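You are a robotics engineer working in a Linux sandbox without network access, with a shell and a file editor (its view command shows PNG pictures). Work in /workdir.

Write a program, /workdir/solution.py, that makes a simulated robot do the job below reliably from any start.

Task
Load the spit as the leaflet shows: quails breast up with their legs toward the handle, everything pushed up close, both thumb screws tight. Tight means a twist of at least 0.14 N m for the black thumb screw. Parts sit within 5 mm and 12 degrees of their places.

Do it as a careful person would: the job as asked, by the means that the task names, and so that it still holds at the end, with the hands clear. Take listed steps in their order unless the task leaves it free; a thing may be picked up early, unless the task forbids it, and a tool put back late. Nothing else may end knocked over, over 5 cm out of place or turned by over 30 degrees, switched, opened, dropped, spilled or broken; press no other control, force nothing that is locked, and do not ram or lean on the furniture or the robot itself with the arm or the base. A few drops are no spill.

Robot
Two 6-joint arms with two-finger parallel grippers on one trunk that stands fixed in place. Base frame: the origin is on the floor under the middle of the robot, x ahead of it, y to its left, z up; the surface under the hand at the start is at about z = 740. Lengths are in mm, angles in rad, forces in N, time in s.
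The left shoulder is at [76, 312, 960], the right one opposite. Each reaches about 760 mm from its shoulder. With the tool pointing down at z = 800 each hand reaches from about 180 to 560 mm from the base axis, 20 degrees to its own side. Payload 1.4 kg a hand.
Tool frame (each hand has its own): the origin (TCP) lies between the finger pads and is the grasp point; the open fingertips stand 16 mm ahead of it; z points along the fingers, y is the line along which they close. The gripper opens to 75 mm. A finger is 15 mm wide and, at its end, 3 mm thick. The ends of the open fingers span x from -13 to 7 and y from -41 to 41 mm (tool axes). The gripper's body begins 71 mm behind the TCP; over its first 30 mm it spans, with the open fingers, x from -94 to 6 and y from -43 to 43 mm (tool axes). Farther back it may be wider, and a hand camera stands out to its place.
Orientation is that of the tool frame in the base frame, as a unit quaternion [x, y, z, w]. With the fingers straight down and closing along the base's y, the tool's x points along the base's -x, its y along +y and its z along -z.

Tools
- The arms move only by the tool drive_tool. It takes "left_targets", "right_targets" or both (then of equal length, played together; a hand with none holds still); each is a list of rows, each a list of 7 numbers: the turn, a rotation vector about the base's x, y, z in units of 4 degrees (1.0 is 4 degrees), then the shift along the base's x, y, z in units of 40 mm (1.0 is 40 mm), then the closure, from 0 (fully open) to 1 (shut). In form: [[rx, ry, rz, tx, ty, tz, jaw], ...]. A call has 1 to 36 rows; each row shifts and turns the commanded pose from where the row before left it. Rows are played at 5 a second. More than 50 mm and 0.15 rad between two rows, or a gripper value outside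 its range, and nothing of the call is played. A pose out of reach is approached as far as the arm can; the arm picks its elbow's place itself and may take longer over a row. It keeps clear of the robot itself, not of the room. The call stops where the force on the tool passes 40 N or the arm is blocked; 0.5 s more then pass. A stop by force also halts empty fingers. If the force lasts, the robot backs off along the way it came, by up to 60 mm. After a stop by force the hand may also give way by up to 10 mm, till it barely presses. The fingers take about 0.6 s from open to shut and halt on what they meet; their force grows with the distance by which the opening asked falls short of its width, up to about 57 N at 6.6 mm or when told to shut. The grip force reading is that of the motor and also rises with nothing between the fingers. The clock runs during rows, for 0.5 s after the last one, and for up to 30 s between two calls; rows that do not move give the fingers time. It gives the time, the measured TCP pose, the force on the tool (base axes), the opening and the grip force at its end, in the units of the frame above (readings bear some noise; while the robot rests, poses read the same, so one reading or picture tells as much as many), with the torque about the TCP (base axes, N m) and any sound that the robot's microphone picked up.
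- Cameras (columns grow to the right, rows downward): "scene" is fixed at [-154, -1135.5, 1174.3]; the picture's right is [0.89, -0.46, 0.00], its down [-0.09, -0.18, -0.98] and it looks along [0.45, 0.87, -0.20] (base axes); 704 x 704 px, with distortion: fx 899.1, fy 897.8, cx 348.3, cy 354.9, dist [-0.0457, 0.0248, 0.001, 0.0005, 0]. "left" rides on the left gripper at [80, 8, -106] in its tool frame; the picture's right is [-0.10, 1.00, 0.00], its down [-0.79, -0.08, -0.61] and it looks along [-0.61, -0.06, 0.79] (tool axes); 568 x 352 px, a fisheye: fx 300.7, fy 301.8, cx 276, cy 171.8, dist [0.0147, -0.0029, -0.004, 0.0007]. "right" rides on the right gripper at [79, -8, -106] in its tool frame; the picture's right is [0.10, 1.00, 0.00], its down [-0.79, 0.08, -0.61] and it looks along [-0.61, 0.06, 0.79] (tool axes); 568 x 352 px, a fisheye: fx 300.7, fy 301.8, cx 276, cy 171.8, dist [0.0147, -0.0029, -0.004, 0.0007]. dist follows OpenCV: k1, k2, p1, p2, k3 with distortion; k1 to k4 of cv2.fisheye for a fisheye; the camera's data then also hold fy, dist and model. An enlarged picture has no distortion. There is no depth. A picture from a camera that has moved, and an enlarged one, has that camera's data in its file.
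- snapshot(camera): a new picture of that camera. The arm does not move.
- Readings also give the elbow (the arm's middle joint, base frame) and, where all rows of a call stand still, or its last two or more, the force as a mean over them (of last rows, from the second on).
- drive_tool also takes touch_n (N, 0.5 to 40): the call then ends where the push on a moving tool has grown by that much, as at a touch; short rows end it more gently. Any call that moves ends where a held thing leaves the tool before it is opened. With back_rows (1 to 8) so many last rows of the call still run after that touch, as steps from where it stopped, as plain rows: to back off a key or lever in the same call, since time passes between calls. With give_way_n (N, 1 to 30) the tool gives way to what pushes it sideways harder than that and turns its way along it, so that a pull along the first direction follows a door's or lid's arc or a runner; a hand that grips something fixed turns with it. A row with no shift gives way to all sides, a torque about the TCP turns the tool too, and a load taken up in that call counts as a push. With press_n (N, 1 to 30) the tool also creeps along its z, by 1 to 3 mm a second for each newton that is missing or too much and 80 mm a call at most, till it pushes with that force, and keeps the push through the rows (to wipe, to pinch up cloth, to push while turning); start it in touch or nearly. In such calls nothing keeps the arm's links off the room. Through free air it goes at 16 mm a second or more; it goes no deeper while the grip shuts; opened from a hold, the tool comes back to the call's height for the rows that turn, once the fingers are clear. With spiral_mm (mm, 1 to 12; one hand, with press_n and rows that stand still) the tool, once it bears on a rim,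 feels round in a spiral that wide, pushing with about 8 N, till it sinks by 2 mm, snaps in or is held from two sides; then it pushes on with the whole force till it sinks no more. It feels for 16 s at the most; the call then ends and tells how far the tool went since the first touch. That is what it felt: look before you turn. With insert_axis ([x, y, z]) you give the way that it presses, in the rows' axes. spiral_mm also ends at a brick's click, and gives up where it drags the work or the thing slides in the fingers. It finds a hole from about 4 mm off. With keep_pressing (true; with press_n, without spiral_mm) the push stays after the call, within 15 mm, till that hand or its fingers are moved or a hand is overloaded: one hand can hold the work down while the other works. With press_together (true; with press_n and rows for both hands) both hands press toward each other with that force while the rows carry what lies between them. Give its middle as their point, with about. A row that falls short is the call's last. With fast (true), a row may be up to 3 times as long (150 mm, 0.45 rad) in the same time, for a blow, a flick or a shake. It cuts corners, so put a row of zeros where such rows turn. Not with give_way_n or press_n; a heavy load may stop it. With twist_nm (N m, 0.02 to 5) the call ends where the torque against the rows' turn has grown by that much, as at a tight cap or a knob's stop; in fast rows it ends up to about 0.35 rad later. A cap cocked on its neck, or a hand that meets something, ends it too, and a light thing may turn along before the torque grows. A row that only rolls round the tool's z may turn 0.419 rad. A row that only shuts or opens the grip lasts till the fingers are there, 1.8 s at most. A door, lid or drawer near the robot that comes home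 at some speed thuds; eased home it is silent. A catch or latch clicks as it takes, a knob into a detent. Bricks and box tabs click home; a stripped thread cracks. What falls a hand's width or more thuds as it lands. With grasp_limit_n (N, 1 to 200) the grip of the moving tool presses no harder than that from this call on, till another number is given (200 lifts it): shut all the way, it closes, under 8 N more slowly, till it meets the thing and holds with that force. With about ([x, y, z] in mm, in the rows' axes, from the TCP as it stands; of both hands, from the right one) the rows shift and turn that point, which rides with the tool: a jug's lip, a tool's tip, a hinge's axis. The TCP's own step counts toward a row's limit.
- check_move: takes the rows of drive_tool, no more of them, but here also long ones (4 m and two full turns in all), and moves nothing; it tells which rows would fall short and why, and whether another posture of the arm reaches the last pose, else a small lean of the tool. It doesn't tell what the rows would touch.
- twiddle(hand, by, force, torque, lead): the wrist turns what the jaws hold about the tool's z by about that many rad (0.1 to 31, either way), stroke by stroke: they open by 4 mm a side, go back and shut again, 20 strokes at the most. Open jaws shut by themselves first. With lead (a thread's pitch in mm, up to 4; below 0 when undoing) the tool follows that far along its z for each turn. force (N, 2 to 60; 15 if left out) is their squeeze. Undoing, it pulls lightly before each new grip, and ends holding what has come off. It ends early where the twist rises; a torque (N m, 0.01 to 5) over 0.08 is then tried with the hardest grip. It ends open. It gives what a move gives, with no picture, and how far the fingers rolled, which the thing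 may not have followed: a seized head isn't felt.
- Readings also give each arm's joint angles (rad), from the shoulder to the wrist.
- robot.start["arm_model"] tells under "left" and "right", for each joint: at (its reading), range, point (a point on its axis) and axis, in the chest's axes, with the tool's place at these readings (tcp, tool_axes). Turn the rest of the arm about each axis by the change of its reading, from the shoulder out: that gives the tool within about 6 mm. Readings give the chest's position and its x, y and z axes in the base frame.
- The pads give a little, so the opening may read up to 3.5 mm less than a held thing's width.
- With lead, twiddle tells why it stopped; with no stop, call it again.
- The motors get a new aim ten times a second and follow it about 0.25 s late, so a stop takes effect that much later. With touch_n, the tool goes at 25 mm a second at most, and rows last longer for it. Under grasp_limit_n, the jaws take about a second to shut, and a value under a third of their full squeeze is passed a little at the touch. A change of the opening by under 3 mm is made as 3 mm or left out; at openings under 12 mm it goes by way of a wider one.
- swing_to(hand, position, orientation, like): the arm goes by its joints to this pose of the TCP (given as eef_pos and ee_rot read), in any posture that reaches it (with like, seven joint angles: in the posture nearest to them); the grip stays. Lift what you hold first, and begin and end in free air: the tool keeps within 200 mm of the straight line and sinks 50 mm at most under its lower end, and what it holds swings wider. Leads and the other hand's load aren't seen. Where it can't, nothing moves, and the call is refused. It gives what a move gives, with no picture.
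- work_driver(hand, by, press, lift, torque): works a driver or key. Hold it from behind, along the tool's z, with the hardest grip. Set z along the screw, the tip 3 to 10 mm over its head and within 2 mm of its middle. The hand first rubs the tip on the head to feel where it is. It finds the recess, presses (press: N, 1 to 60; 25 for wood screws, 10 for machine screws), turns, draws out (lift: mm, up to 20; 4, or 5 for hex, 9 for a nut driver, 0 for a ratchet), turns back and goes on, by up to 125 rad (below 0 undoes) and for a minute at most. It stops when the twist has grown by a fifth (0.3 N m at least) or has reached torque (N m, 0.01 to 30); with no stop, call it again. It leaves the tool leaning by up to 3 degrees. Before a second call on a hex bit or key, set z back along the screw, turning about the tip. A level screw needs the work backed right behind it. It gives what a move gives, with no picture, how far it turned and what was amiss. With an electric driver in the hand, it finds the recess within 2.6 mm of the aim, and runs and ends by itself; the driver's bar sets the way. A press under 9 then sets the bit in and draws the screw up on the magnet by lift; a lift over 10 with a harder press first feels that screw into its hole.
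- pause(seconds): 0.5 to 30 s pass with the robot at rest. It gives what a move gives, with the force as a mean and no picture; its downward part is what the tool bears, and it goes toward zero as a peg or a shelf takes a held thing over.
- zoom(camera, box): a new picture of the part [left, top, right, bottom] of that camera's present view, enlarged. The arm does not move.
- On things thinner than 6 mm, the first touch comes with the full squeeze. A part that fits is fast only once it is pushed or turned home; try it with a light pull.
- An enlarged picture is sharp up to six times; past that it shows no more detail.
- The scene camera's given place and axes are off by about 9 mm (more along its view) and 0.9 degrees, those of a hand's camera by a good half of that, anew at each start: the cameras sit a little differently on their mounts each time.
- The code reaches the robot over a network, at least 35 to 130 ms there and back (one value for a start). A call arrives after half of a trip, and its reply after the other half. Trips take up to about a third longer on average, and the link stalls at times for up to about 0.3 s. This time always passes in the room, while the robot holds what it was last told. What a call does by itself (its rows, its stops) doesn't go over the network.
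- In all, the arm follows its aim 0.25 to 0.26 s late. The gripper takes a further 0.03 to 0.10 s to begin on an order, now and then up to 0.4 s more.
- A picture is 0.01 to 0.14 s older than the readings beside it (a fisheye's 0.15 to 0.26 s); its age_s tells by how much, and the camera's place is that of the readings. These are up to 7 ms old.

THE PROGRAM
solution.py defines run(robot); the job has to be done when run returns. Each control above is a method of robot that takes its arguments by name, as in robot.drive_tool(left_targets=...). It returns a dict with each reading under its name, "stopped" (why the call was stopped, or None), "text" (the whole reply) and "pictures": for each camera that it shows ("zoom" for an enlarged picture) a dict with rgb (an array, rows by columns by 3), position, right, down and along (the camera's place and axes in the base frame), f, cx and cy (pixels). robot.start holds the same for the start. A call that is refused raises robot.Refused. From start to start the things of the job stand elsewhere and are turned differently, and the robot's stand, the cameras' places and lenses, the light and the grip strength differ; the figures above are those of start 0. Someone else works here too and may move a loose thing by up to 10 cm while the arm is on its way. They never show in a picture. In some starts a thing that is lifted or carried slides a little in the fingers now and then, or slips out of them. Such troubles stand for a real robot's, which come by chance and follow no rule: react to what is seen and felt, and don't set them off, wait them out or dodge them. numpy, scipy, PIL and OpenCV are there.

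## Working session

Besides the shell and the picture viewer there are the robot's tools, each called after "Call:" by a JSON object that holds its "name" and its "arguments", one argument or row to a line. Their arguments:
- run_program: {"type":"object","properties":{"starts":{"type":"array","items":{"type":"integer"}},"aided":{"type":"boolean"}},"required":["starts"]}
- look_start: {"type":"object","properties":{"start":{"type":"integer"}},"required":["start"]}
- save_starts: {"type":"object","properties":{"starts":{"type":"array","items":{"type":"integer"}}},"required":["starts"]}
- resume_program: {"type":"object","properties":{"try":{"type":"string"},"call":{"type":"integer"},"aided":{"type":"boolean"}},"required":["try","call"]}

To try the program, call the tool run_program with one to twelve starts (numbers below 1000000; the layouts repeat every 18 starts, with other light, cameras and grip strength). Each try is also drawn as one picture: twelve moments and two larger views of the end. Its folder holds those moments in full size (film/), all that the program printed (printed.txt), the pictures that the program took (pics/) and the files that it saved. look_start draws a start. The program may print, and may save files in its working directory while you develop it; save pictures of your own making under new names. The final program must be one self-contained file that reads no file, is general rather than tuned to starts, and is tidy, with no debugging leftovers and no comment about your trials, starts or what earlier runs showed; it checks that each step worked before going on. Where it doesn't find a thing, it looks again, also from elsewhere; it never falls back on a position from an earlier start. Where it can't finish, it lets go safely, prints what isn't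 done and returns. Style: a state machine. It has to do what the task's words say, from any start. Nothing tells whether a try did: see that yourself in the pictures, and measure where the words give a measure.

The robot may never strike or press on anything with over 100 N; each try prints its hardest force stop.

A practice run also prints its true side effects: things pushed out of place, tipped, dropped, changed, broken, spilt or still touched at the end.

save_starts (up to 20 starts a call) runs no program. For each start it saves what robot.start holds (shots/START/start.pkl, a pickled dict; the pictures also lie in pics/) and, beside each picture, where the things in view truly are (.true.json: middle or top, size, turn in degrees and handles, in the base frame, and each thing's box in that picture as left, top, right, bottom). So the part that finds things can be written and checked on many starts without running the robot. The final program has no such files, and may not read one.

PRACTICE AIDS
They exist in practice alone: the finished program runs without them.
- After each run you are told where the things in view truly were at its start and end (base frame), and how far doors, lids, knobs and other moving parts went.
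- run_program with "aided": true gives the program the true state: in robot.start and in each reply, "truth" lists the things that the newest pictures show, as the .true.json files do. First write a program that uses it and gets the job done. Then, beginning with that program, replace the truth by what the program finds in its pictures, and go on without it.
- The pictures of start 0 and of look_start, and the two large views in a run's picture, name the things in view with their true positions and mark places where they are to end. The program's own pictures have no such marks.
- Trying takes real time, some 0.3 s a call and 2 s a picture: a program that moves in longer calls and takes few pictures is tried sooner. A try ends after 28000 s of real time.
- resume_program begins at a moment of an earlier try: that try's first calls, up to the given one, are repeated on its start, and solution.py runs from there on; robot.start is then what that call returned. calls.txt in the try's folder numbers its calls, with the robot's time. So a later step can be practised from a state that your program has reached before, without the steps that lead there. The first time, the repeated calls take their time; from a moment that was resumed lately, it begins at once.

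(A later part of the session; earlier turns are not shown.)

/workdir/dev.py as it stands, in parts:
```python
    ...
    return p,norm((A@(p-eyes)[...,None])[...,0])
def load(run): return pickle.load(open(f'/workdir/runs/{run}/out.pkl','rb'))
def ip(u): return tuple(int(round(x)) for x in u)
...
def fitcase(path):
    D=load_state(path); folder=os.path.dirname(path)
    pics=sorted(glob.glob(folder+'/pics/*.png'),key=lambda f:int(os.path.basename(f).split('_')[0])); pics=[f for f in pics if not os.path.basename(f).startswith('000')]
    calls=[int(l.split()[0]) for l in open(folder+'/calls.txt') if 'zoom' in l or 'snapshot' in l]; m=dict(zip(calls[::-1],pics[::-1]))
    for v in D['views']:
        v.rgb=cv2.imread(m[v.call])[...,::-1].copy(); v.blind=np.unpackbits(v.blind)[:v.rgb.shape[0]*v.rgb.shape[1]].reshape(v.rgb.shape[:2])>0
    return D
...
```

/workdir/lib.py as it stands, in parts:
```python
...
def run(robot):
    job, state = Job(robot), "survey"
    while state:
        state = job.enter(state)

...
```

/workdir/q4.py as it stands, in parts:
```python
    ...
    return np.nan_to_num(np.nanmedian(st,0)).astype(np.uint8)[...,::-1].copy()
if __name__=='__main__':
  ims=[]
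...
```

```bash
cd /workdir && cat runs/044_start7/log.txt | cut -c1-200 | grep -v "fit_at_spot\|CHECK\|rod_error" | awk '$1>=195' | head -120
```

```text
 195   took left end fork 21.4 [0.0 -22.0 14.9] x[0.0 -35.6 -44.9] z[0.0 44.9 -35.6]
 198   check_hold end fork 0.78 [443.9 366.2 769.5] y-148.6 r[-0.7 -0.0 -0.2] d[-0.5 0.0 -0.1] TRUE [434, 357, 773] y-148 t1
 199 STATE mount end fork
 203   check_hold end fork 0.86 [537.8 -122.4 816.1] y-89.4 r[-1.1 -0.1 0.2] d[0.2 0.6 -1.2] TRUE [540, -140, 819] y-90 t3
 203   sight [463.3 2.7 -6.7] x[57.3 0.5 -0.3] z[0.3 1.8 57.3] roll -2
 208   settle miss 7.2 r[0.5 0.4 -0.1] d[-0.8 3.9 -7.0] thread
 212   slide left 7.0/28.0 r[-0.1 0.6 -0.6] d[-4.7 -0.4 -3.8] 21.4
 215   check_hold end fork 0.84 [533.3 -123.6 823.9] y-90.5 r[-0.3 0.0 -0.0] d[0.1 -0.7 -2.4] TRUE [536, -141, 827] y-91 t1
 215   sight [464.6 -2.5 -6.6] x[57.3 -0.7 -0.2] z[0.2 0.6 57.3] roll -1
 220   settle miss 5.8 r[0.5 0.2 0.2] d[-1.0 -1.0 -5.6] thread
 226   slide left 8.6/28.0 r[-1.3 -0.6 -0.6] d[-2.7 -0.3 -4.6] 21.4
 229   check_hold end fork 0.42 [533.2 -127.5 825.8] y-90.1 r[-0.9 -0.0 0.2] d[-0.1 0.5 2.8] TRUE [536, -145, 832] y-90 t1
 229   check_hold end fork 0.75 [531.9 -127.5 828.7] y-90.7 r[-22.9 -0.9 -0.1] d[-0.0 -6.3 0.9] TRUE [536, -145, 832] y-90 t1
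 229   sight [468.5 -3.8 -0.8] x[57.3 -0.8 0.6] z[-0.6 0.2 57.3] roll -0
 235   slide left 32.6/28.0 r[0.9 0.2 0.8] d[0.9 -0.0 -4.7] 21.4
 236   slide left 19.8/20.0 r[-0.1 0.4 0.3] d[-0.2 -0.0 -7.5] 21.4
 236 STATE advance end fork
 245   slide left 364.1/363.1 r[-0.1 -0.2 0.1] d[0.6 0.1 0.9] 21.4
 245   let_go end fork [50.0 0.6 1.0] x[57.3 0.1 0.1] z[-0.1 -0.2 57.3]
 248 STATE push end fork
 248   best_reach left [17.7 -13.7 19.0] x[-0.0 -49.1 -29.5] z[-12.5 28.7 -48.0] from 58 to 26 goal 26 0.0s
 261   slide left 26.7/32.0 r[-0.9 -0.0 -0.3] d[0.8 -0.3 -0.9] 0.0
 263 STATE inspect end fork
 270   measure_on_rod end fork 0.75 [534.3 305.5 822.3] y-89.7 r[-1.7 0.4 0.1] d[4.2 0.0 -0.2] TRUE [540, 287, 824] y-90 t0
 270   measure_on_rod bearing 0.79 [534.1 328.0 822.1] y90.1 r[-0.6 -0.1 -0.0] d[-0.8 0.2 -0.2] TRUE [540, 328, 819] y90 t0
 270   on rod bearing [12.9 -0.2 -0.2] x[-57.3 0.0 0.1] z[0.1 -0.6 57.3] roll -1 TRUE [540, 328, 819] y90 t0
 270   on rod end fork [35.5 0.0 -0.2] x[57.3 0.1 -0.4] z[0.4 1.7 57.3] roll -2 TRUE [540, 287, 824] y-90 t0
 271 STATE fetch quail
 279   observe quail 0.72 [374.0 -334.7 767.0] y-99.4 r[-0.4 0.5 -0.5] d[1.3 -0.1 1.2] TRUE [377, -332, 771] y-99 t0
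 279   best_mount 0.5 quail [374.0 -334.7 767.0]
 283   take quail 0.79 [375.3 -334.4 767.2] y-99.2 r[0.2 -0.0 0.2] d[-0.5 1.3 0.2] TRUE [377, -332, 771] y-99 t0
 287   took right quail 54.4 [-3.1 0.0 6.9] x[-54.7 0.0 16.9] z[-16.9 0.0 -54.7]
 290   check_hold quail 0.55 [371.0 -331.0 782.2] y-99.5 r[0.2 -0.5 -0.1] d[-0.1 0.5 -0.9] TRUE [374, -329, 786] y-100 t0
 291 STATE mount quail
 295   check_hold quail 0.64 [536.9 -162.2 823.2] y-89.2 r[-0.3 -0.3 0.7] d[0.2 -0.8 -0.8] TRUE [539, -161, 828] y-90 t1
 295   sight [503.1 -0.9 -2.3] x[57.3 0.7 0.6] z[-0.6 0.1 57.3] roll -0
 303   slide right 28.3/28.0 r[0.0 0.2 0.3] d[-1.6 0.0 0.7] 51.7
 306   slide right 57.8/56.0 r[0.1 -0.4 0.5] d[-0.9 0.0 4.9] 51.5
 306 STATE advance quail
 307   slide right 32.3/32.0 r[0.2 -0.4 0.5] d[-0.2 0.0 5.8] 51.5
 310   check_hold quail 0.34 [535.8 -34.0 829.1] y-82.2 r[1.5 0.5 7.4] d[-4.9 1.0 0.6] TRUE [543, -40, 825] y-85 t3
 310   check_hold quail 0.38 [536.5 -33.7 827.2] y-83.1 r[10.8 0.9 6.4] d[-5.3 2.5 -1.6] TRUE [543, -40, 825] y-85 t3
 310   sight [375.0 -0.1 -1.2] x[56.8 7.7 -0.5] z[0.7 -1.7 57.3] roll 2
 313   settle miss 7.3 r[0.4 -1.3 3.9] d[-2.9 0.5 1.3] leave_on_rod
 313   let_go quail [374.7 -2.6 0.1] x[57.2 3.9 -0.3] z[0.4 -1.3 57.3]
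 314     before TRUE [538, -40, 824] y-88 t2 rod [534.2 341.0 822.3] [535.1 -33.7 824.7]
 319     after TRUE [538, -39, 824] y-88 t0
 320 STATE inspect quail
 327   measure_on_rod quail 0.56 [533.1 -38.4 823.2] y-87.7 r[0.3 -0.1 2.2] d[4.5 -2.0 0.0] TRUE [538, -39, 824] y-88 t0
 327   on rod quail [379.4 -2.0 -1.5] x[57.3 2.2 0.1] z[-0.1 -0.3 57.3] roll 0 TRUE [538, -39, 824] y-88 t0
 328 STATE change_hands quail
 328   best_reach left [-6.7 -3.5 12.9] x[-54.7 6.9 -15.5] z[16.9 22.3 -50.0] from 379 to 87 goal 87 0.3s
 336   took left quail 56.4 [-6.7 -3.5 12.9] x[-54.7 6.9 -15.5] z[16.9 22.3 -50.0]
 338   check_hold quail 0.43 [536.3 -36.2 823.3] y-92.0 r[1.5 2.5 -4.4] d[-2.0 3.3 0.1] TRUE [538, -40, 824] y-89 t0
 338   check_hold quail 0.43 [536.4 -37.0 822.8] y-92.1 r[18.5 1.7 -4.8] d[-1.1 4.9 1.2] TRUE [538, -40, 824] y-89 t0
 338   sight [377.2 1.2 -1.2] x[57.2 -2.2 -2.5] z[2.5 -1.9 57.2] roll 2
 339 STATE advance quail
 343   slide left 244.0/241.2 r[0.1 0.5 1.0] d[0.7 -0.0 -6.2] 51.7
 346   check_hold quail 0.30 [538.4 207.2 817.9] y-84.0 r[-2.0 -2.2 5.0] d[0.9 3.4 2.3] TRUE [536, 187, 824] y-96 t8
 346   check_hold quail 0.34 [534.8 207.7 815.3] y-88.3 r[-0.4 -0.5 1.1] d[0.1 1.3 1.1] TRUE [536, 187, 824] y-96 t8
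 346   sight [133.8 1.8 -1.2] x[57.0 5.8 1.9] z[-2.1 2.2 57.2] roll -2
 350   settle miss 3.5 r[-0.0 -1.0 -0.2] d[3.1 1.0 0.7] spike
 355   slide left 22.4/22.0 r[-0.2 -0.5 0.1] d[2.3 -0.3 1.1] 51.5
 358   slide left 26.6/26.9 r[-0.0 -0.2 0.2] d[0.7 0.0 0.1] 51.5
 361   let_go quail [86.2 0.4 -1.8] x[57.3 -0.1 0.2] z[-0.2 -0.2 57.3]
 362     before TRUE [534, 234, 824] y-99 t13 rod [534.2 341.0 822.3] [534.4 254.7 822.8]
 367     after TRUE [534, 234, 824] y-99 t18
 368 STATE inspect quail
 375   measure_on_rod quail 0.20 [525.7 256.5 821.6] y-95.2 r[23.3 -0.9 -5.3] d[-1.9 -8.7 0.3] TRUE [534, 234, 824] y-99 t18
 375 TROUBLE Missing the quail is not seen on the rod ['_run_module_as_main', '_run_code', '<module>', 'inspect', 'measure_on_rod']
 376 STATE recover quail
 382   measure_on_rod quail 0.23 [532.2 238.9 821.6] y-94.4 r[-1.6 0.2 -4.5] d[15.8 -2.3 0.2] TRUE [534, 234, 824] y-99 t18
 382 TROUBLE Missing the quail is not seen on the rod ['_run_module_as_main', '_run_code', '<module>', 'recover', 'measure_on_rod']
 397   identify 3 [478.0 186.0] 1 0.00 0.00 quail [479.2 200.7 757.7]
 397   identify 3 [554.0 130.0] 1 0.22 0.22 quail [550.2 161.2 763.1]
 397   identify 3 [514.0 260.0] 1 0.00 0.00 quail [512.7 254.1 761.2]
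 397   identify 3 [476.0 186.0] 1 0.00 0.00 quail [471.9 196.9 756.3]
 397   identify 3 [524.0 98.0] 1 0.31 0.31 quail [552.8 111.3 755.4]
 397   identify 3 [524.0 136.0] 1 0.37 0.37 quail [550.4 163.1 763.4]
 397   identify 3 [530.0 276.0] 1 0.21 0.21 quail [526.4 257.6 766.6]
 406   identify 3 [546.0 170.0] 1 0.18 0.18 quail [533.1 178.3 764.0]
 415   identify 3 [524.0 136.0] 1 0.12 0.12 quail [520.0 132.0 761.3]
 424   identify 3 [478.0 226.0] 1 0.18 0.18 quail [496.2 226.5 763.2]
 433   identify 3 [554.0 130.0] 1 0.17 0.17 quail [568.8 143.6 765.9]
 442   identify 3 [524.0 98.0] 1 0.09 0.09 quail [506.3 105.7 747.3]
 451   identify 3 [526.0 244.0] 1 0.18 0.18 quail [530.7 236.6 755.5]
 460   identify 3 [530.0 276.0] 1 0.22 0.22 quail [550.7 275.2 754.4]
 469   identify 3 [530.0 202.0] 1 0.16 0.16 quail [533.2 210.8 756.9]
 478   identify 3 [478.0 186.0] 1 0.22 0.22 quail [468.5 192.6 762.1]
 479 STATE search quail
 571   identify 7 [436.0 -238.0] 1 0.72 0.72 quail [399.7 -210.1 763.7]
 571   identify 7 [440.0 -216.0] 1 0.67 0.67 quail [399.5 -210.2 764.1]
 581   identify 3 [588.0 234.0] 1 0.18 0.18 quail [577.0 239.1 757.1]
 590   identify 3 [570.0 204.0] 1 0.20 0.20 quail [587.8 198.9 763.2]
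 599   identify 3 [566.0 256.0] 1 0.25 0.25 quail [581.5 240.9 767.2]
 609   identify 3 [422.0 -156.0] 1 0.00 0.00 quail [407.7 -180.0 769.3]
 618   identify 3 [444.0 -30.0] 1 0.00 0.00 quail [428.4 -41.7 746.3]
 618 TROUBLE Missing not found: quail ['_run_module_as_main', '_run_code', '<module>', 'search']
 619 STATE recover quail
 619 STATE search quail
 711   identify 7 [432.0 -230.0] 1 0.71 0.71 quail [400.7 -209.7 762.9]
 711   identify 7 [442.0 -226.0] 1 0.41 0.41 quail [402.3 -211.0 763.0]
 721   identify 3 [464.0 -94.0] 1 0.00 0.00 quail [452.3 -65.7 747.9]
 731   identify 3 [580.0 218.0] 1 0.00 0.00 quail [597.0 204.8 759.6]
 741   identify 3 [464.0 -4.0] 1 0.00 0.00 quail [456.9 -40.0 765.8]
 751   identify 3 [568.0 260.0] 1 0.21 0.21 quail [555.9 281.4 751.8]
 761   identify 3 [422.0 -156.0] 1 0.00 0.00 quail [435.2 -162.7 748.6]
 761 TROUBLE Missing not found: quail ['_run_module_as_main', '_run_code', '<module>', 'search']
 762 STATE recover quail
 762 STATE search quail
 854   identify 7 [436.0 -238.0] 1 0.69 0.69 quail [399.6 -209.7 764.1]
 864   identify 3 [586.0 206.0] 1 0.18 0.18 quail [595.1 195.6 753.8]
 873   identify 3 [590.0 246.0] 1 0.21 0.21 quail [561.5 261.2 748.8]
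 882   identify 3 [568.0 258.0] 1 0.20 0.20 quail [555.6 294.7 754.6]
 892   identify 3 [422.0 -156.0] 1 0.00 0.00 quail [434.7 -163.9 747.3]
 901   identify 3 [444.0 -30.0] 1 0.00 0.00 quail [427.6 -42.1 749.6]
 901 TROUBLE Missing not found: quail ['_run_module_as_main', '_run_code', '<module>', 'search']
 902 STATE recover quail
 902 STATE search quail
 994   identify 7 [464.0 -94.0] 1 0.68 0.68 quail [426.9 -87.4 765.9]
```

```bash
cd /workdir && for s in 0 3 5 10; do echo "== $s"; cat runs/044_start$s/log.txt | cut -c1-200 | grep -v "fit_at_spot\|CHECK\|rod_error\|best_mount\|identify 7" | head -52; done
```

```text
== 0
   0 STATE survey bearing
  89 STATE find_parts bearing
 109   rod [554.5 330.5 821.5] x[-1.6 -57.3 0.1] z[0.0 0.1 57.3] 447.34973129753985
 110 STATE clear bearing
 117   observe double fork 0.73 [506.1 97.4 753.2] y11.1 r[-0.5 0.7 -3.5] d[0.2 0.0 1.8] TRUE [498, 107, 751] y-167 t0
 117   transfer left c2.5 [-0.2 5.2 13.2] x[-0.0 49.8 -28.3] z[1.3 -28.3 -49.8] to [470.0 -95.0 751.0] x[0.0 57.3 0.0] z[0.0 0.0 57.3] 0.3s
 121   take double fork 0.73 [505.3 98.5 752.7] y12.9 r[-0.2 -0.1 1.8] d[-0.6 1.3 -0.5] TRUE [498, 107, 751] y-167 t0
 125   took left double fork 13.5 [-0.2 5.2 13.2] x[-0.0 49.8 -28.3] z[1.3 -28.3 -49.8]
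 133   slide left 4.7/9.0 r[0.1 -0.1 -0.1] d[-0.6 -1.1 0.0] 13.5
 133   let_go double fork [428.8 -72.9 -68.6] x[-57.3 -1.6 0.1] z[0.1 -0.1 57.3]
 143   observe double fork 0.55 [622.2 225.5 749.1] y-95.1 r[0.9 0.6 -1.0] d[1.0 0.4 -1.5] TRUE [611, 239, 751] y86 t0
 143   transfer left c1.5 [0.5 -6.7 16.8] x[-0.0 -50.6 -26.8] z[-3.3 26.8 -50.5] to [470.0 150.0 751.0] x[-0.0 -57.3 0.0] z[0.0 0.0 57.3] 6.0s
 147   take double fork 0.67 [630.8 226.4 745.8] y-96.0 r[-0.2 0.0 -0.1] d[-0.1 6.4 0.4] TRUE [611, 239, 751] y86 t0
 153   settle miss 9.0 r[-0.1 -1.9 0.1] d[7.9 0.0 3.2] take
 154   took left double fork 13.8 [0.5 -6.7 16.8] x[-0.0 -50.6 -26.8] z[-3.3 26.8 -50.5]
 155 TROUBLE Trouble no clear way for the left arm ['clear', 'transfer', 'put_down', 'go', 'travel', 'route']
 155 STATE recover bearing
 156   transfer left c0.0 [-0.3 1.2 19.9] x[0.0 -49.7 -28.5] z[-3.3 28.5 -49.6] to [470.0 115.0 751.0] x[49.6 -28.6 0.0] z[0.0 0.0 57.3] 3.3s
 156 TROUBLE Trouble no clear way for the left arm ['recover', 'free_hands', 'put_down', 'go', 'travel', 'route']
 156 STATE recover bearing
 157   transfer left c0.0 [-0.3 1.2 19.9] x[0.0 -49.7 -28.5] z[-3.3 28.5 -49.6] to [470.0 115.0 751.0] x[49.6 -28.6 0.0] z[0.0 0.0 57.3] 4.5s
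 157 TROUBLE Trouble no clear way for the left arm ['recover', 'free_hands', 'put_down', 'go', 'travel', 'route']
 157 STATE recover bearing
 158   transfer left c0.0 [-0.3 1.2 19.9] x[0.0 -49.7 -28.5] z[-3.3 28.5 -49.6] to [470.0 115.0 751.0] x[49.6 -28.6 0.0] z[0.0 0.0 57.3] 2.9s
 158 TROUBLE Trouble no clear way for the left arm ['recover', 'free_hands', 'put_down', 'go', 'travel', 'route']
 158 STATE recover bearing
 159   transfer left c0.0 [-0.3 1.2 19.9] x[0.0 -49.7 -28.5] z[-3.3 28.5 -49.6] to [470.0 115.0 751.0] x[49.6 -28.6 0.0] z[0.0 0.0 57.3] 3.6s
 159 TROUBLE Trouble no clear way for the left arm ['recover', 'free_hands', 'put_down', 'go', 'travel', 'route']
 159 SPENT 772 94.35357536 {'pause': array([49.0, 74.3, 1098.2]), 'snapshot': array([36.0, 65.3, 0.0]), 'drive_tool': array([62.0, 325.9, 3118.7]), 'zoom': array([12.0, 14.7, 0.0])}
== 3
   0 STATE survey bearing
  89 STATE find_parts bearing
  89   identify 6 [328.0 -388.0] 1 0.64 0.64 quail [329.0 -391.0 769.1]
 109   rod [529.6 233.6 820.2] x[-1.1 -57.3 -0.3] z[-0.0 -0.3 57.3] 446.5128171896209
 110 STATE clear bearing
 117   observe screw 0.86 [481.0 150.5 752.3] y72.0 r[0.0 -4.1 2.5] d[0.2 1.0 -0.7] TRUE [499, 168, 753] y163 t90
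 117   transfer left c1.9 [-3.5 -0.1 9.1] x[56.6 -0.1 9.2] z[9.2 0.4 -56.6] to [365.0 150.0 752.3] x[-28.7 -49.6 0.0] z[0.0 0.0 57.3] 0.2s
 121   take screw 0.79 [483.7 152.2 752.2] y72.6 r[0.0 0.1 0.6] d[2.4 -2.1 -0.1] TRUE [499, 168, 753] y163 t90
 127   settle miss 1.8 r[0.7 -0.6 0.1] d[0.5 0.8 -0.8] take
 128   took left screw 23.5 [-3.5 -0.1 9.1] x[56.6 -0.1 9.2] z[9.2 0.4 -56.6]
 132   settle miss 4.0 r[0.2 0.6 0.1] d[-3.5 -0.2 -1.6] put_down
 136   slide left 5.1/9.0 r[-0.3 -0.8 -0.1] d[4.8 -1.0 0.0] 23.4
 136   let_go screw [88.0 -158.1 -65.5] x[50.1 -27.8 0.2] z[-0.6 -0.8 57.3]
 146   observe end fork 0.75 [556.6 181.6 751.1] y66.1 r[-0.4 -0.4 -0.2] d[0.7 0.6 -0.4] TRUE [576, 204, 756] y67 t0
 146   transfer left c2.9 [-0.1 0.2 31.1] x[-29.1 48.5 -9.1] z[4.6 -7.8 -56.6] to [365.0 -25.0 751.0] x[57.3 0.0 0.0] z[0.0 0.0 57.3] 1.2s
 147 TROUBLE Trouble no clear way for the left arm ['clear', 'transfer', 'lift', 'take', 'go', 'travel', 'route']
 147 STATE recover bearing
 157   observe end fork 0.74 [557.1 180.2 751.3] y66.4 r[0.3 -0.5 0.3] d[-1.0 -1.0 0.2] TRUE [576, 204, 756] y67 t0
 158 STATE clear bearing
 164   observe end fork 0.77 [557.2 180.1 750.6] y65.5 r[-0.0 -0.3 -0.9] d[-0.1 -0.1 -0.7] TRUE [576, 204, 756] y67 t0
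 164   transfer left c2.3 [1.9 0.8 29.2] x[-25.4 50.6 -8.9] z[3.9 -8.0 -56.6] to [365.0 -25.0 751.0] x[57.3 0.0 0.0] z[0.0 0.0 57.3] 2.2s
 165 TROUBLE Trouble no clear way for the left arm ['clear', 'transfer', 'lift', 'take', 'go', 'travel', 'route']
 165 STATE recover bearing
 175   observe end fork 0.80 [557.4 179.6 750.6] y65.7 r[0.1 0.2 0.2] d[-0.3 -0.4 0.0] TRUE [576, 204, 756] y67 t0
 176 STATE clear bearing
 182   observe end fork 0.75 [556.6 181.2 750.7] y65.4 r[-0.2 -0.5 -0.4] d[1.1 1.4 0.1] TRUE [576, 204, 756] y67 t0
 182   transfer left c2.3 [1.9 0.7 29.2] x[-24.2 51.2 -8.7] z[3.7 -7.9 -56.6] to [365.0 -25.0 751.0] x[57.3 0.0 0.0] z[0.0 0.0 57.3] 0.9s
 183 TROUBLE Trouble no clear way for the left arm ['clear', 'transfer', 'lift', 'take', 'go', 'travel', 'route']
 183 STATE recover bearing
 193   observe end fork 0.76 [557.0 180.6 750.2] y66.0 r[0.1 0.4 0.6] d[-0.4 -0.6 -0.5] TRUE [576, 204, 756] y67 t0
 194 STATE clear bearing
 200   observe end fork 0.81 [557.0 180.0 749.6] y65.3 r[0.3 0.1 -0.7] d[-0.5 -0.2 -0.7] TRUE [576, 204, 756] y67 t0
 200   transfer left c2.4 [1.9 1.0 29.2] x[-25.9 50.2 -9.3] z[4.2 -8.3 -56.5] to [365.0 -25.0 751.0] x[57.3 0.0 0.0] z[0.0 0.0 57.3] 1.0s
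 201 TROUBLE Trouble no clear way for the left arm ['clear', 'transfer', 'lift', 'take', 'go', 'travel', 'route']
 201 STATE recover bearing
 211   observe end fork 0.80 [557.1 180.1 750.2] y65.6 r[0.1 -0.3 0.3] d[0.1 -0.0 0.6] TRUE [576, 204, 756] y67 t0
 212 STATE clear bearing
 218   observe end fork 0.75 [557.5 180.8 751.2] y65.1 r[-0.4 -0.5 -0.5] d[0.8 -0.0 1.0] TRUE [576, 204, 756] y67 t0
 218   transfer left c2.3 [1.8 0.6 29.2] x[-23.0 51.7 -8.7] z[3.5 -7.9 -56.6] to [365.0 -25.0 751.0] x[57.3 0.0 0.0] z[0.0 0.0 57.3] 1.0s
 219 TROUBLE Trouble no clear way for the left arm ['clear', 'transfer', 'lift', 'take', 'go', 'travel', 'route']
 219 SPENT 904 130.201005997 {'pause': array([72.0, 101.6, 2382.0]), 'snapshot': array([36.0, 61.5, 0.0]), 'drive_tool': array([80.0, 389.3, 8127.4]), 'zoom': array([31.0, 35.4, 0.0])}
== 5
   0 STATE survey bearing
  89 STATE find_parts bearing
  89   identify 4 [364.0 -378.0] 1 0.63 0.63 quail [364.0 -377.4 766.0]
  99   identify 3 [382.9 436.6] 1 0.27 0.27 bearing [383.4 438.1 755.5]
 109   identify 3 [410.0 -94.0] 1 0.00 0.00 bearing [396.1 -108.5 760.6]
 118   identify 3 [580.0 -84.0] 1 0.20 0.20 bearing [573.5 -101.9 758.7]
 128   identify 3 [600.0 350.0] 1 0.19 0.19 bearing [586.2 335.3 760.0]
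 138   identify 3 [338.0 -8.0] 1 0.00 0.00 bearing [324.1 11.9 756.8]
 147   identify 3 [338.0 -64.0] 1 0.25 0.25 bearing [332.4 -59.9 747.3]
 156   identify 3 [410.0 -124.0] 1 0.20 0.20 bearing [413.7 -128.1 748.7]
 166   identify 3 [358.0 290.0] 1 0.00 0.00 bearing [367.9 278.3 752.1]
 185   rod [558.3 247.0 820.0] x[0.0 -57.3 0.1] z[-0.0 0.1 57.3] 447.388064300686
 186 STATE search bearing
 288   identify 3 [456.7 385.1] 1 0.75 0.75 bearing [455.6 384.9 754.9]
 289 STATE clear bearing
 295   observe screw 0.58 [656.8 164.3 755.1] y-29.4 r[0.2 1.0 1.3] d[-3.1 1.7 2.9] TRUE [651, 148, 753] y60 t90
 295   transfer left c3.8 [-4.5 -7.5 13.6] x[-50.9 -1.6 -26.3] z[22.5 27.1 -45.2] to [400.0 115.0 752.3] x[-0.0 -57.3 0.0] z[28.7 -0.0 49.6] 0.1s
 299   take screw 0.84 [656.1 158.0 755.2] y-30.4 r[0.0 0.0 -0.9] d[2.6 -5.9 0.1] TRUE [651, 148, 753] y60 t90
 302   settle miss 3.4 r[0.6 0.5 -0.0] d[-2.4 0.8 -2.0] take
 306   settle miss 5.7 r[-0.1 -1.3 0.2] d[4.4 -0.8 2.9] take
 307   took left screw 24.3 [-4.5 -7.5 13.6] x[-50.9 -1.6 -26.3] z[22.5 27.1 -45.2]
 314   slide left 8.2/9.0 r[-0.1 -0.1 0.0] d[0.1 -0.5 0.0] 24.3
 314   let_go screw [132.3 -158.2 -69.2] x[57.3 0.0 -0.1] z[0.0 28.6 49.7]
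 324   observe double fork 0.75 [570.1 -108.2 752.9] y11.0 r[0.2 0.2 -1.5] d[-3.6 0.8 2.1] TRUE [552, -114, 751] y11 t0
 324   transfer left c4.7 [-27.1 16.6 11.7] x[54.0 18.6 4.0] z[12.3 -24.9 -50.1] to [435.0 10.0 751.0] x[49.6 28.6 0.0] z[0.0 0.0 57.3] 2.4s
 326 TROUBLE Trouble no clear way for the left arm ['clear', 'transfer', 'lift', 'take', 'go', 'travel', 'route']
 326 STATE recover bearing
 335   observe double fork 0.57 [565.3 -112.2 756.7] y10.8 r[-0.0 -0.0 -0.2] d[-5.4 -2.9 3.8] TRUE [552, -114, 751] y11 t0
 336 STATE clear bearing
 342   observe double fork 0.61 [564.3 -109.6 752.6] y10.7 r[-0.8 0.4 -0.1] d[-0.5 2.7 -4.1] TRUE [552, -114, 751] y11 t0
 342   transfer right c4.8 [29.5 -14.7 11.1] x[-53.4 7.4 -19.6] z[20.9 18.9 -49.9] to [470.0 -200.0 751.0] x[-0.0 -57.3 0.0] z[0.0 0.0 57.3] 0.2s
 343 TROUBLE Trouble no clear way for the right arm ['clear', 'transfer', 'lift', 'take', 'go', 'travel', 'route']
 343 STATE recover bearing
 353   observe double fork 0.60 [563.9 -109.4 751.2] y10.8 r[-0.1 0.2 0.1] d[-0.4 0.3 -1.3] TRUE [552, -114, 751] y11 t0
 354 STATE clear bearing
 360   observe double fork 0.64 [564.3 -109.2 751.7] y10.8 r[-0.2 -0.5 -0.0] d[0.4 0.2 0.5] TRUE [552, -114, 751] y11 t0
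 360   transfer right c4.9 [29.5 -14.8 11.1] x[-53.4 7.4 -19.3] z[20.7 19.2 -49.9] to [470.0 -200.0 751.0] x[-0.0 -57.3 0.0] z[0.0 0.0 57.3] 0.2s
 361 TROUBLE Trouble no clear way for the right arm ['clear', 'transfer', 'lift', 'take', 'go', 'travel', 'route']
 361 STATE recover bearing
 371   observe double fork 0.61 [564.7 -109.4 751.8] y10.8 r[0.4 0.4 0.1] d[0.3 -0.3 0.1] TRUE [552, -114, 751] y11 t0
 372 STATE clear bearing
 378   observe double fork 0.65 [563.9 -109.1 752.1] y10.8 r[0.0 -0.1 -0.0] d[-0.7 0.5 0.3] TRUE [552, -114, 751] y11 t0
 378   transfer left c4.0 [-27.2 16.5 11.7] x[53.9 18.8 4.7] z[12.8 -24.2 -50.4] to [505.0 -25.0 751.0] x[28.7 49.6 0.0] z[0.0 0.0 57.3] 2.2s
 382   take double fork 0.49 [569.4 -109.9 752.1] y11.4 r[-0.1 0.0 0.6] d[5.2 -1.8 -0.1] TRUE [552, -114, 751] y11 t0
 390 TROUBLE Missing the fingers did not get hold of the double fork ['<module>', 'clear', 'transfer', 'lift', 'take']
 390 STATE recover bearing
 402   observe double fork 0.67 [566.0 -103.6 754.7] y25.0 r[-0.3 -0.4 14.2] d[3.1 4.9 2.6] TRUE [552, -108, 751] y25 t0
 403 STATE clear bearing
 409   observe double fork 0.58 [562.9 -105.1 753.5] y24.7 r[1.2 -0.2 -0.4] d[-3.5 -0.0 -1.2] TRUE [552, -108, 751] y25 t0
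 409   transfer left c3.4 [-35.3 -4.9 10.3] x[57.0 3.0 5.4] z[6.2 -27.3 -50.0] to [470.0 -25.0 751.0] x[0.0 57.3 0.0] z[0.0 0.0 57.3] 1.7s
 414   take double fork 0.37 [567.8 -103.3 753.4] y25.3 r[-0.0 -0.0 0.7] d[5.2 -0.4 -0.1] TRUE [552, -108, 751] y25 t0
 414 TROUBLE Missing the double fork is not where it was ['<module>', 'clear', 'transfer', 'lift', 'take']
== 10
   0 SHORT
   0 STATE survey bearing
  89 STATE find_parts bearing
  89   identify 6 [616.0 320.0] 1 0.69 0.69 double fork [627.1 319.1 747.4]
 109   rod [528.4 233.1 820.7] x[-0.4 -57.3 0.3] z[0.0 0.3 57.3] 446.2924987299473
 110 STATE clear bearing
 117   observe screw 0.86 [582.4 213.6 752.8] y-154.2 r[-0.0 -0.2 -0.7] d[-1.9 -1.2 0.5] TRUE [580, 213, 753] y116 t90
 117   transfer left c3.3 [5.1 4.1 14.7] x[50.1 -20.0 -19.4] z[-24.4 -12.1 -50.4] to [400.0 80.0 752.3] x[0.0 57.3 0.0] z[28.6 -0.0 49.6] 0.0s
 121   take screw 0.79 [580.7 210.3 752.7] y-155.5 r[0.1 -0.0 -1.3] d[3.0 2.2 -0.1] TRUE [580, 213, 753] y116 t90
 126   took left screw 24.0 [5.1 4.1 14.7] x[50.1 -20.0 -19.4] z[-24.4 -12.1 -50.4]
 127 TROUBLE Trouble no clear way for the left arm ['clear', 'transfer', 'put_down', 'go', 'travel', 'route']
 127 STATE recover bearing
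 128   transfer left c0.0 [4.1 4.2 14.9] x[50.1 -19.9 -19.6] z[-24.5 -12.1 -50.4] to [400.0 80.0 752.3] x[0.0 57.3 0.0] z[28.6 -0.0 49.6] 0.1s
 128 TROUBLE Trouble no clear way for the left arm ['recover', 'free_hands', 'put_down', 'go', 'travel', 'route']
 128 STATE recover bearing
 129   transfer left c0.0 [4.1 4.2 14.9] x[50.1 -19.9 -19.6] z[-24.5 -12.1 -50.4] to [400.0 80.0 752.3] x[0.0 57.3 0.0] z[28.6 -0.0 49.6] 0.0s
 129 TROUBLE Trouble no clear way for the left arm ['recover', 'free_hands', 'put_down', 'go', 'travel', 'route']
 129 STATE recover bearing
 130   transfer left c0.0 [4.1 4.2 14.9] x[50.1 -19.9 -19.6] z[-24.5 -12.1 -50.4] to [400.0 80.0 752.3] x[0.0 57.3 0.0] z[28.6 -0.0 49.6] 0.1s
 130 TROUBLE Trouble no clear way for the left arm ['recover', 'free_hands', 'put_down', 'go', 'travel', 'route']
 130 STATE recover bearing
 131   transfer left c0.0 [4.1 4.2 14.9] x[50.1 -19.9 -19.6] z[-24.5 -12.1 -50.4] to [400.0 80.0 752.3] x[0.0 57.3 0.0] z[28.6 -0.0 49.6] 0.1s
 131 TROUBLE Trouble no clear way for the left arm ['recover', 'free_hands', 'put_down', 'go', 'travel', 'route']
 131 SPENT 563 62.404497172 {'pause': array([46.0, 66.2, 1085.2]), 'snapshot': array([36.0, 60.2, 0.0]), 'drive_tool': array([40.0, 194.3, 2333.9]), 'zoom': array([9.0, 12.1, 0.0])}
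```

```bash
cd /workdir && cat > mj.py <<'E'
import cv2,sys,glob,numpy as np
ims=[]
for a in sys.argv[1:]:
    run,*calls=a.split(':')
    for c in calls:
        for f in sorted(glob.glob(f'/workdir/runs/{run}/f{int(c):04d}_*.jpg')):
            im=cv2.imread(f)
            for k in range(im.shape[1]//400):
                t=im[:,400*k:400*k+400].copy(); cv2.putText(t,f'{run[-3:]} {c}',(5,20),0,.6,(0,255,255),2); ims.append(t)
n=4; ims+=[ims[0]*0]*(-len(ims)%n)
cv2.imwrite('/workdir/v/a.png',np.vstack([np.hstack(ims[i:i+n]) for i in range(0,len(ims),n)]))
E
cat > mp.py <<'E'
import cv2,sys,glob,os,numpy as np
def raw(run):
    folder='/workdir/runs/'+run
    pics=sorted(glob.glob(folder+'/pics/*.png'),key=lambda f:int(os.path.basename(f).split('_')[0])); pics=[f for f in pics if not os.path.basename(f).startswith('000')]
    calls=[int(l.split()[0]) for l in open(folder+'/calls.txt') if 'zoom' in l or 'snapshot' in l]; return dict(zip(calls[::-1],pics[::-1]))
if __name__=='__main__':
    ims=[]; S=int(os.environ.get('S',450))
    for a in sys.argv[1:]:
        run,*calls=a.split(':'); m=raw(run)
        for c in calls:
            c=max(k for k in m if k<=int(c)); im=cv2.imread(m[c]); h,w=im.shape[:2]
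            if w>1.2*h: im=im[:,(w-h)//2:(w+h)//2]
            t=cv2.resize(im,(S,S),interpolation=cv2.INTER_AREA); cv2.putText(t,f'{run[-3:]} {c}',(5,20),0,.6,(0,255,255),2); ims.append(t)
    n=min(len(ims),int(os.environ.get('N',4))); ims+=[ims[0]*0]*(-len(ims)%n)
    cv2.imwrite('/workdir/v/a.png',np.vstack([np.hstack(ims[i:i+n]) for i in range(0,len(ims),n)]))
E
python3 mp.py 044_start7:290:295:310:338:346:362 044_start8:278:293:320:328:522:527; sed -n 200,215p runs/044_start7/calls.txt | cut -c1-250
```

```text
200 322.5 s drive_tool
201 323.7 s drive_tool
202 324.7 s pause
203 324.8 s zoom
204 326.1 s drive_tool
205 327.1 s drive_tool
206 328.0 s drive_tool
207 329.0 s drive_tool
208 330.0 s drive_tool
209 331.8 s drive_tool
210 333.1 s drive_tool
211 334.3 s drive_tool
212 335.3 s drive_tool
213 336.4 s drive_tool
214 337.5 s pause
215 337.6 s zoom
```

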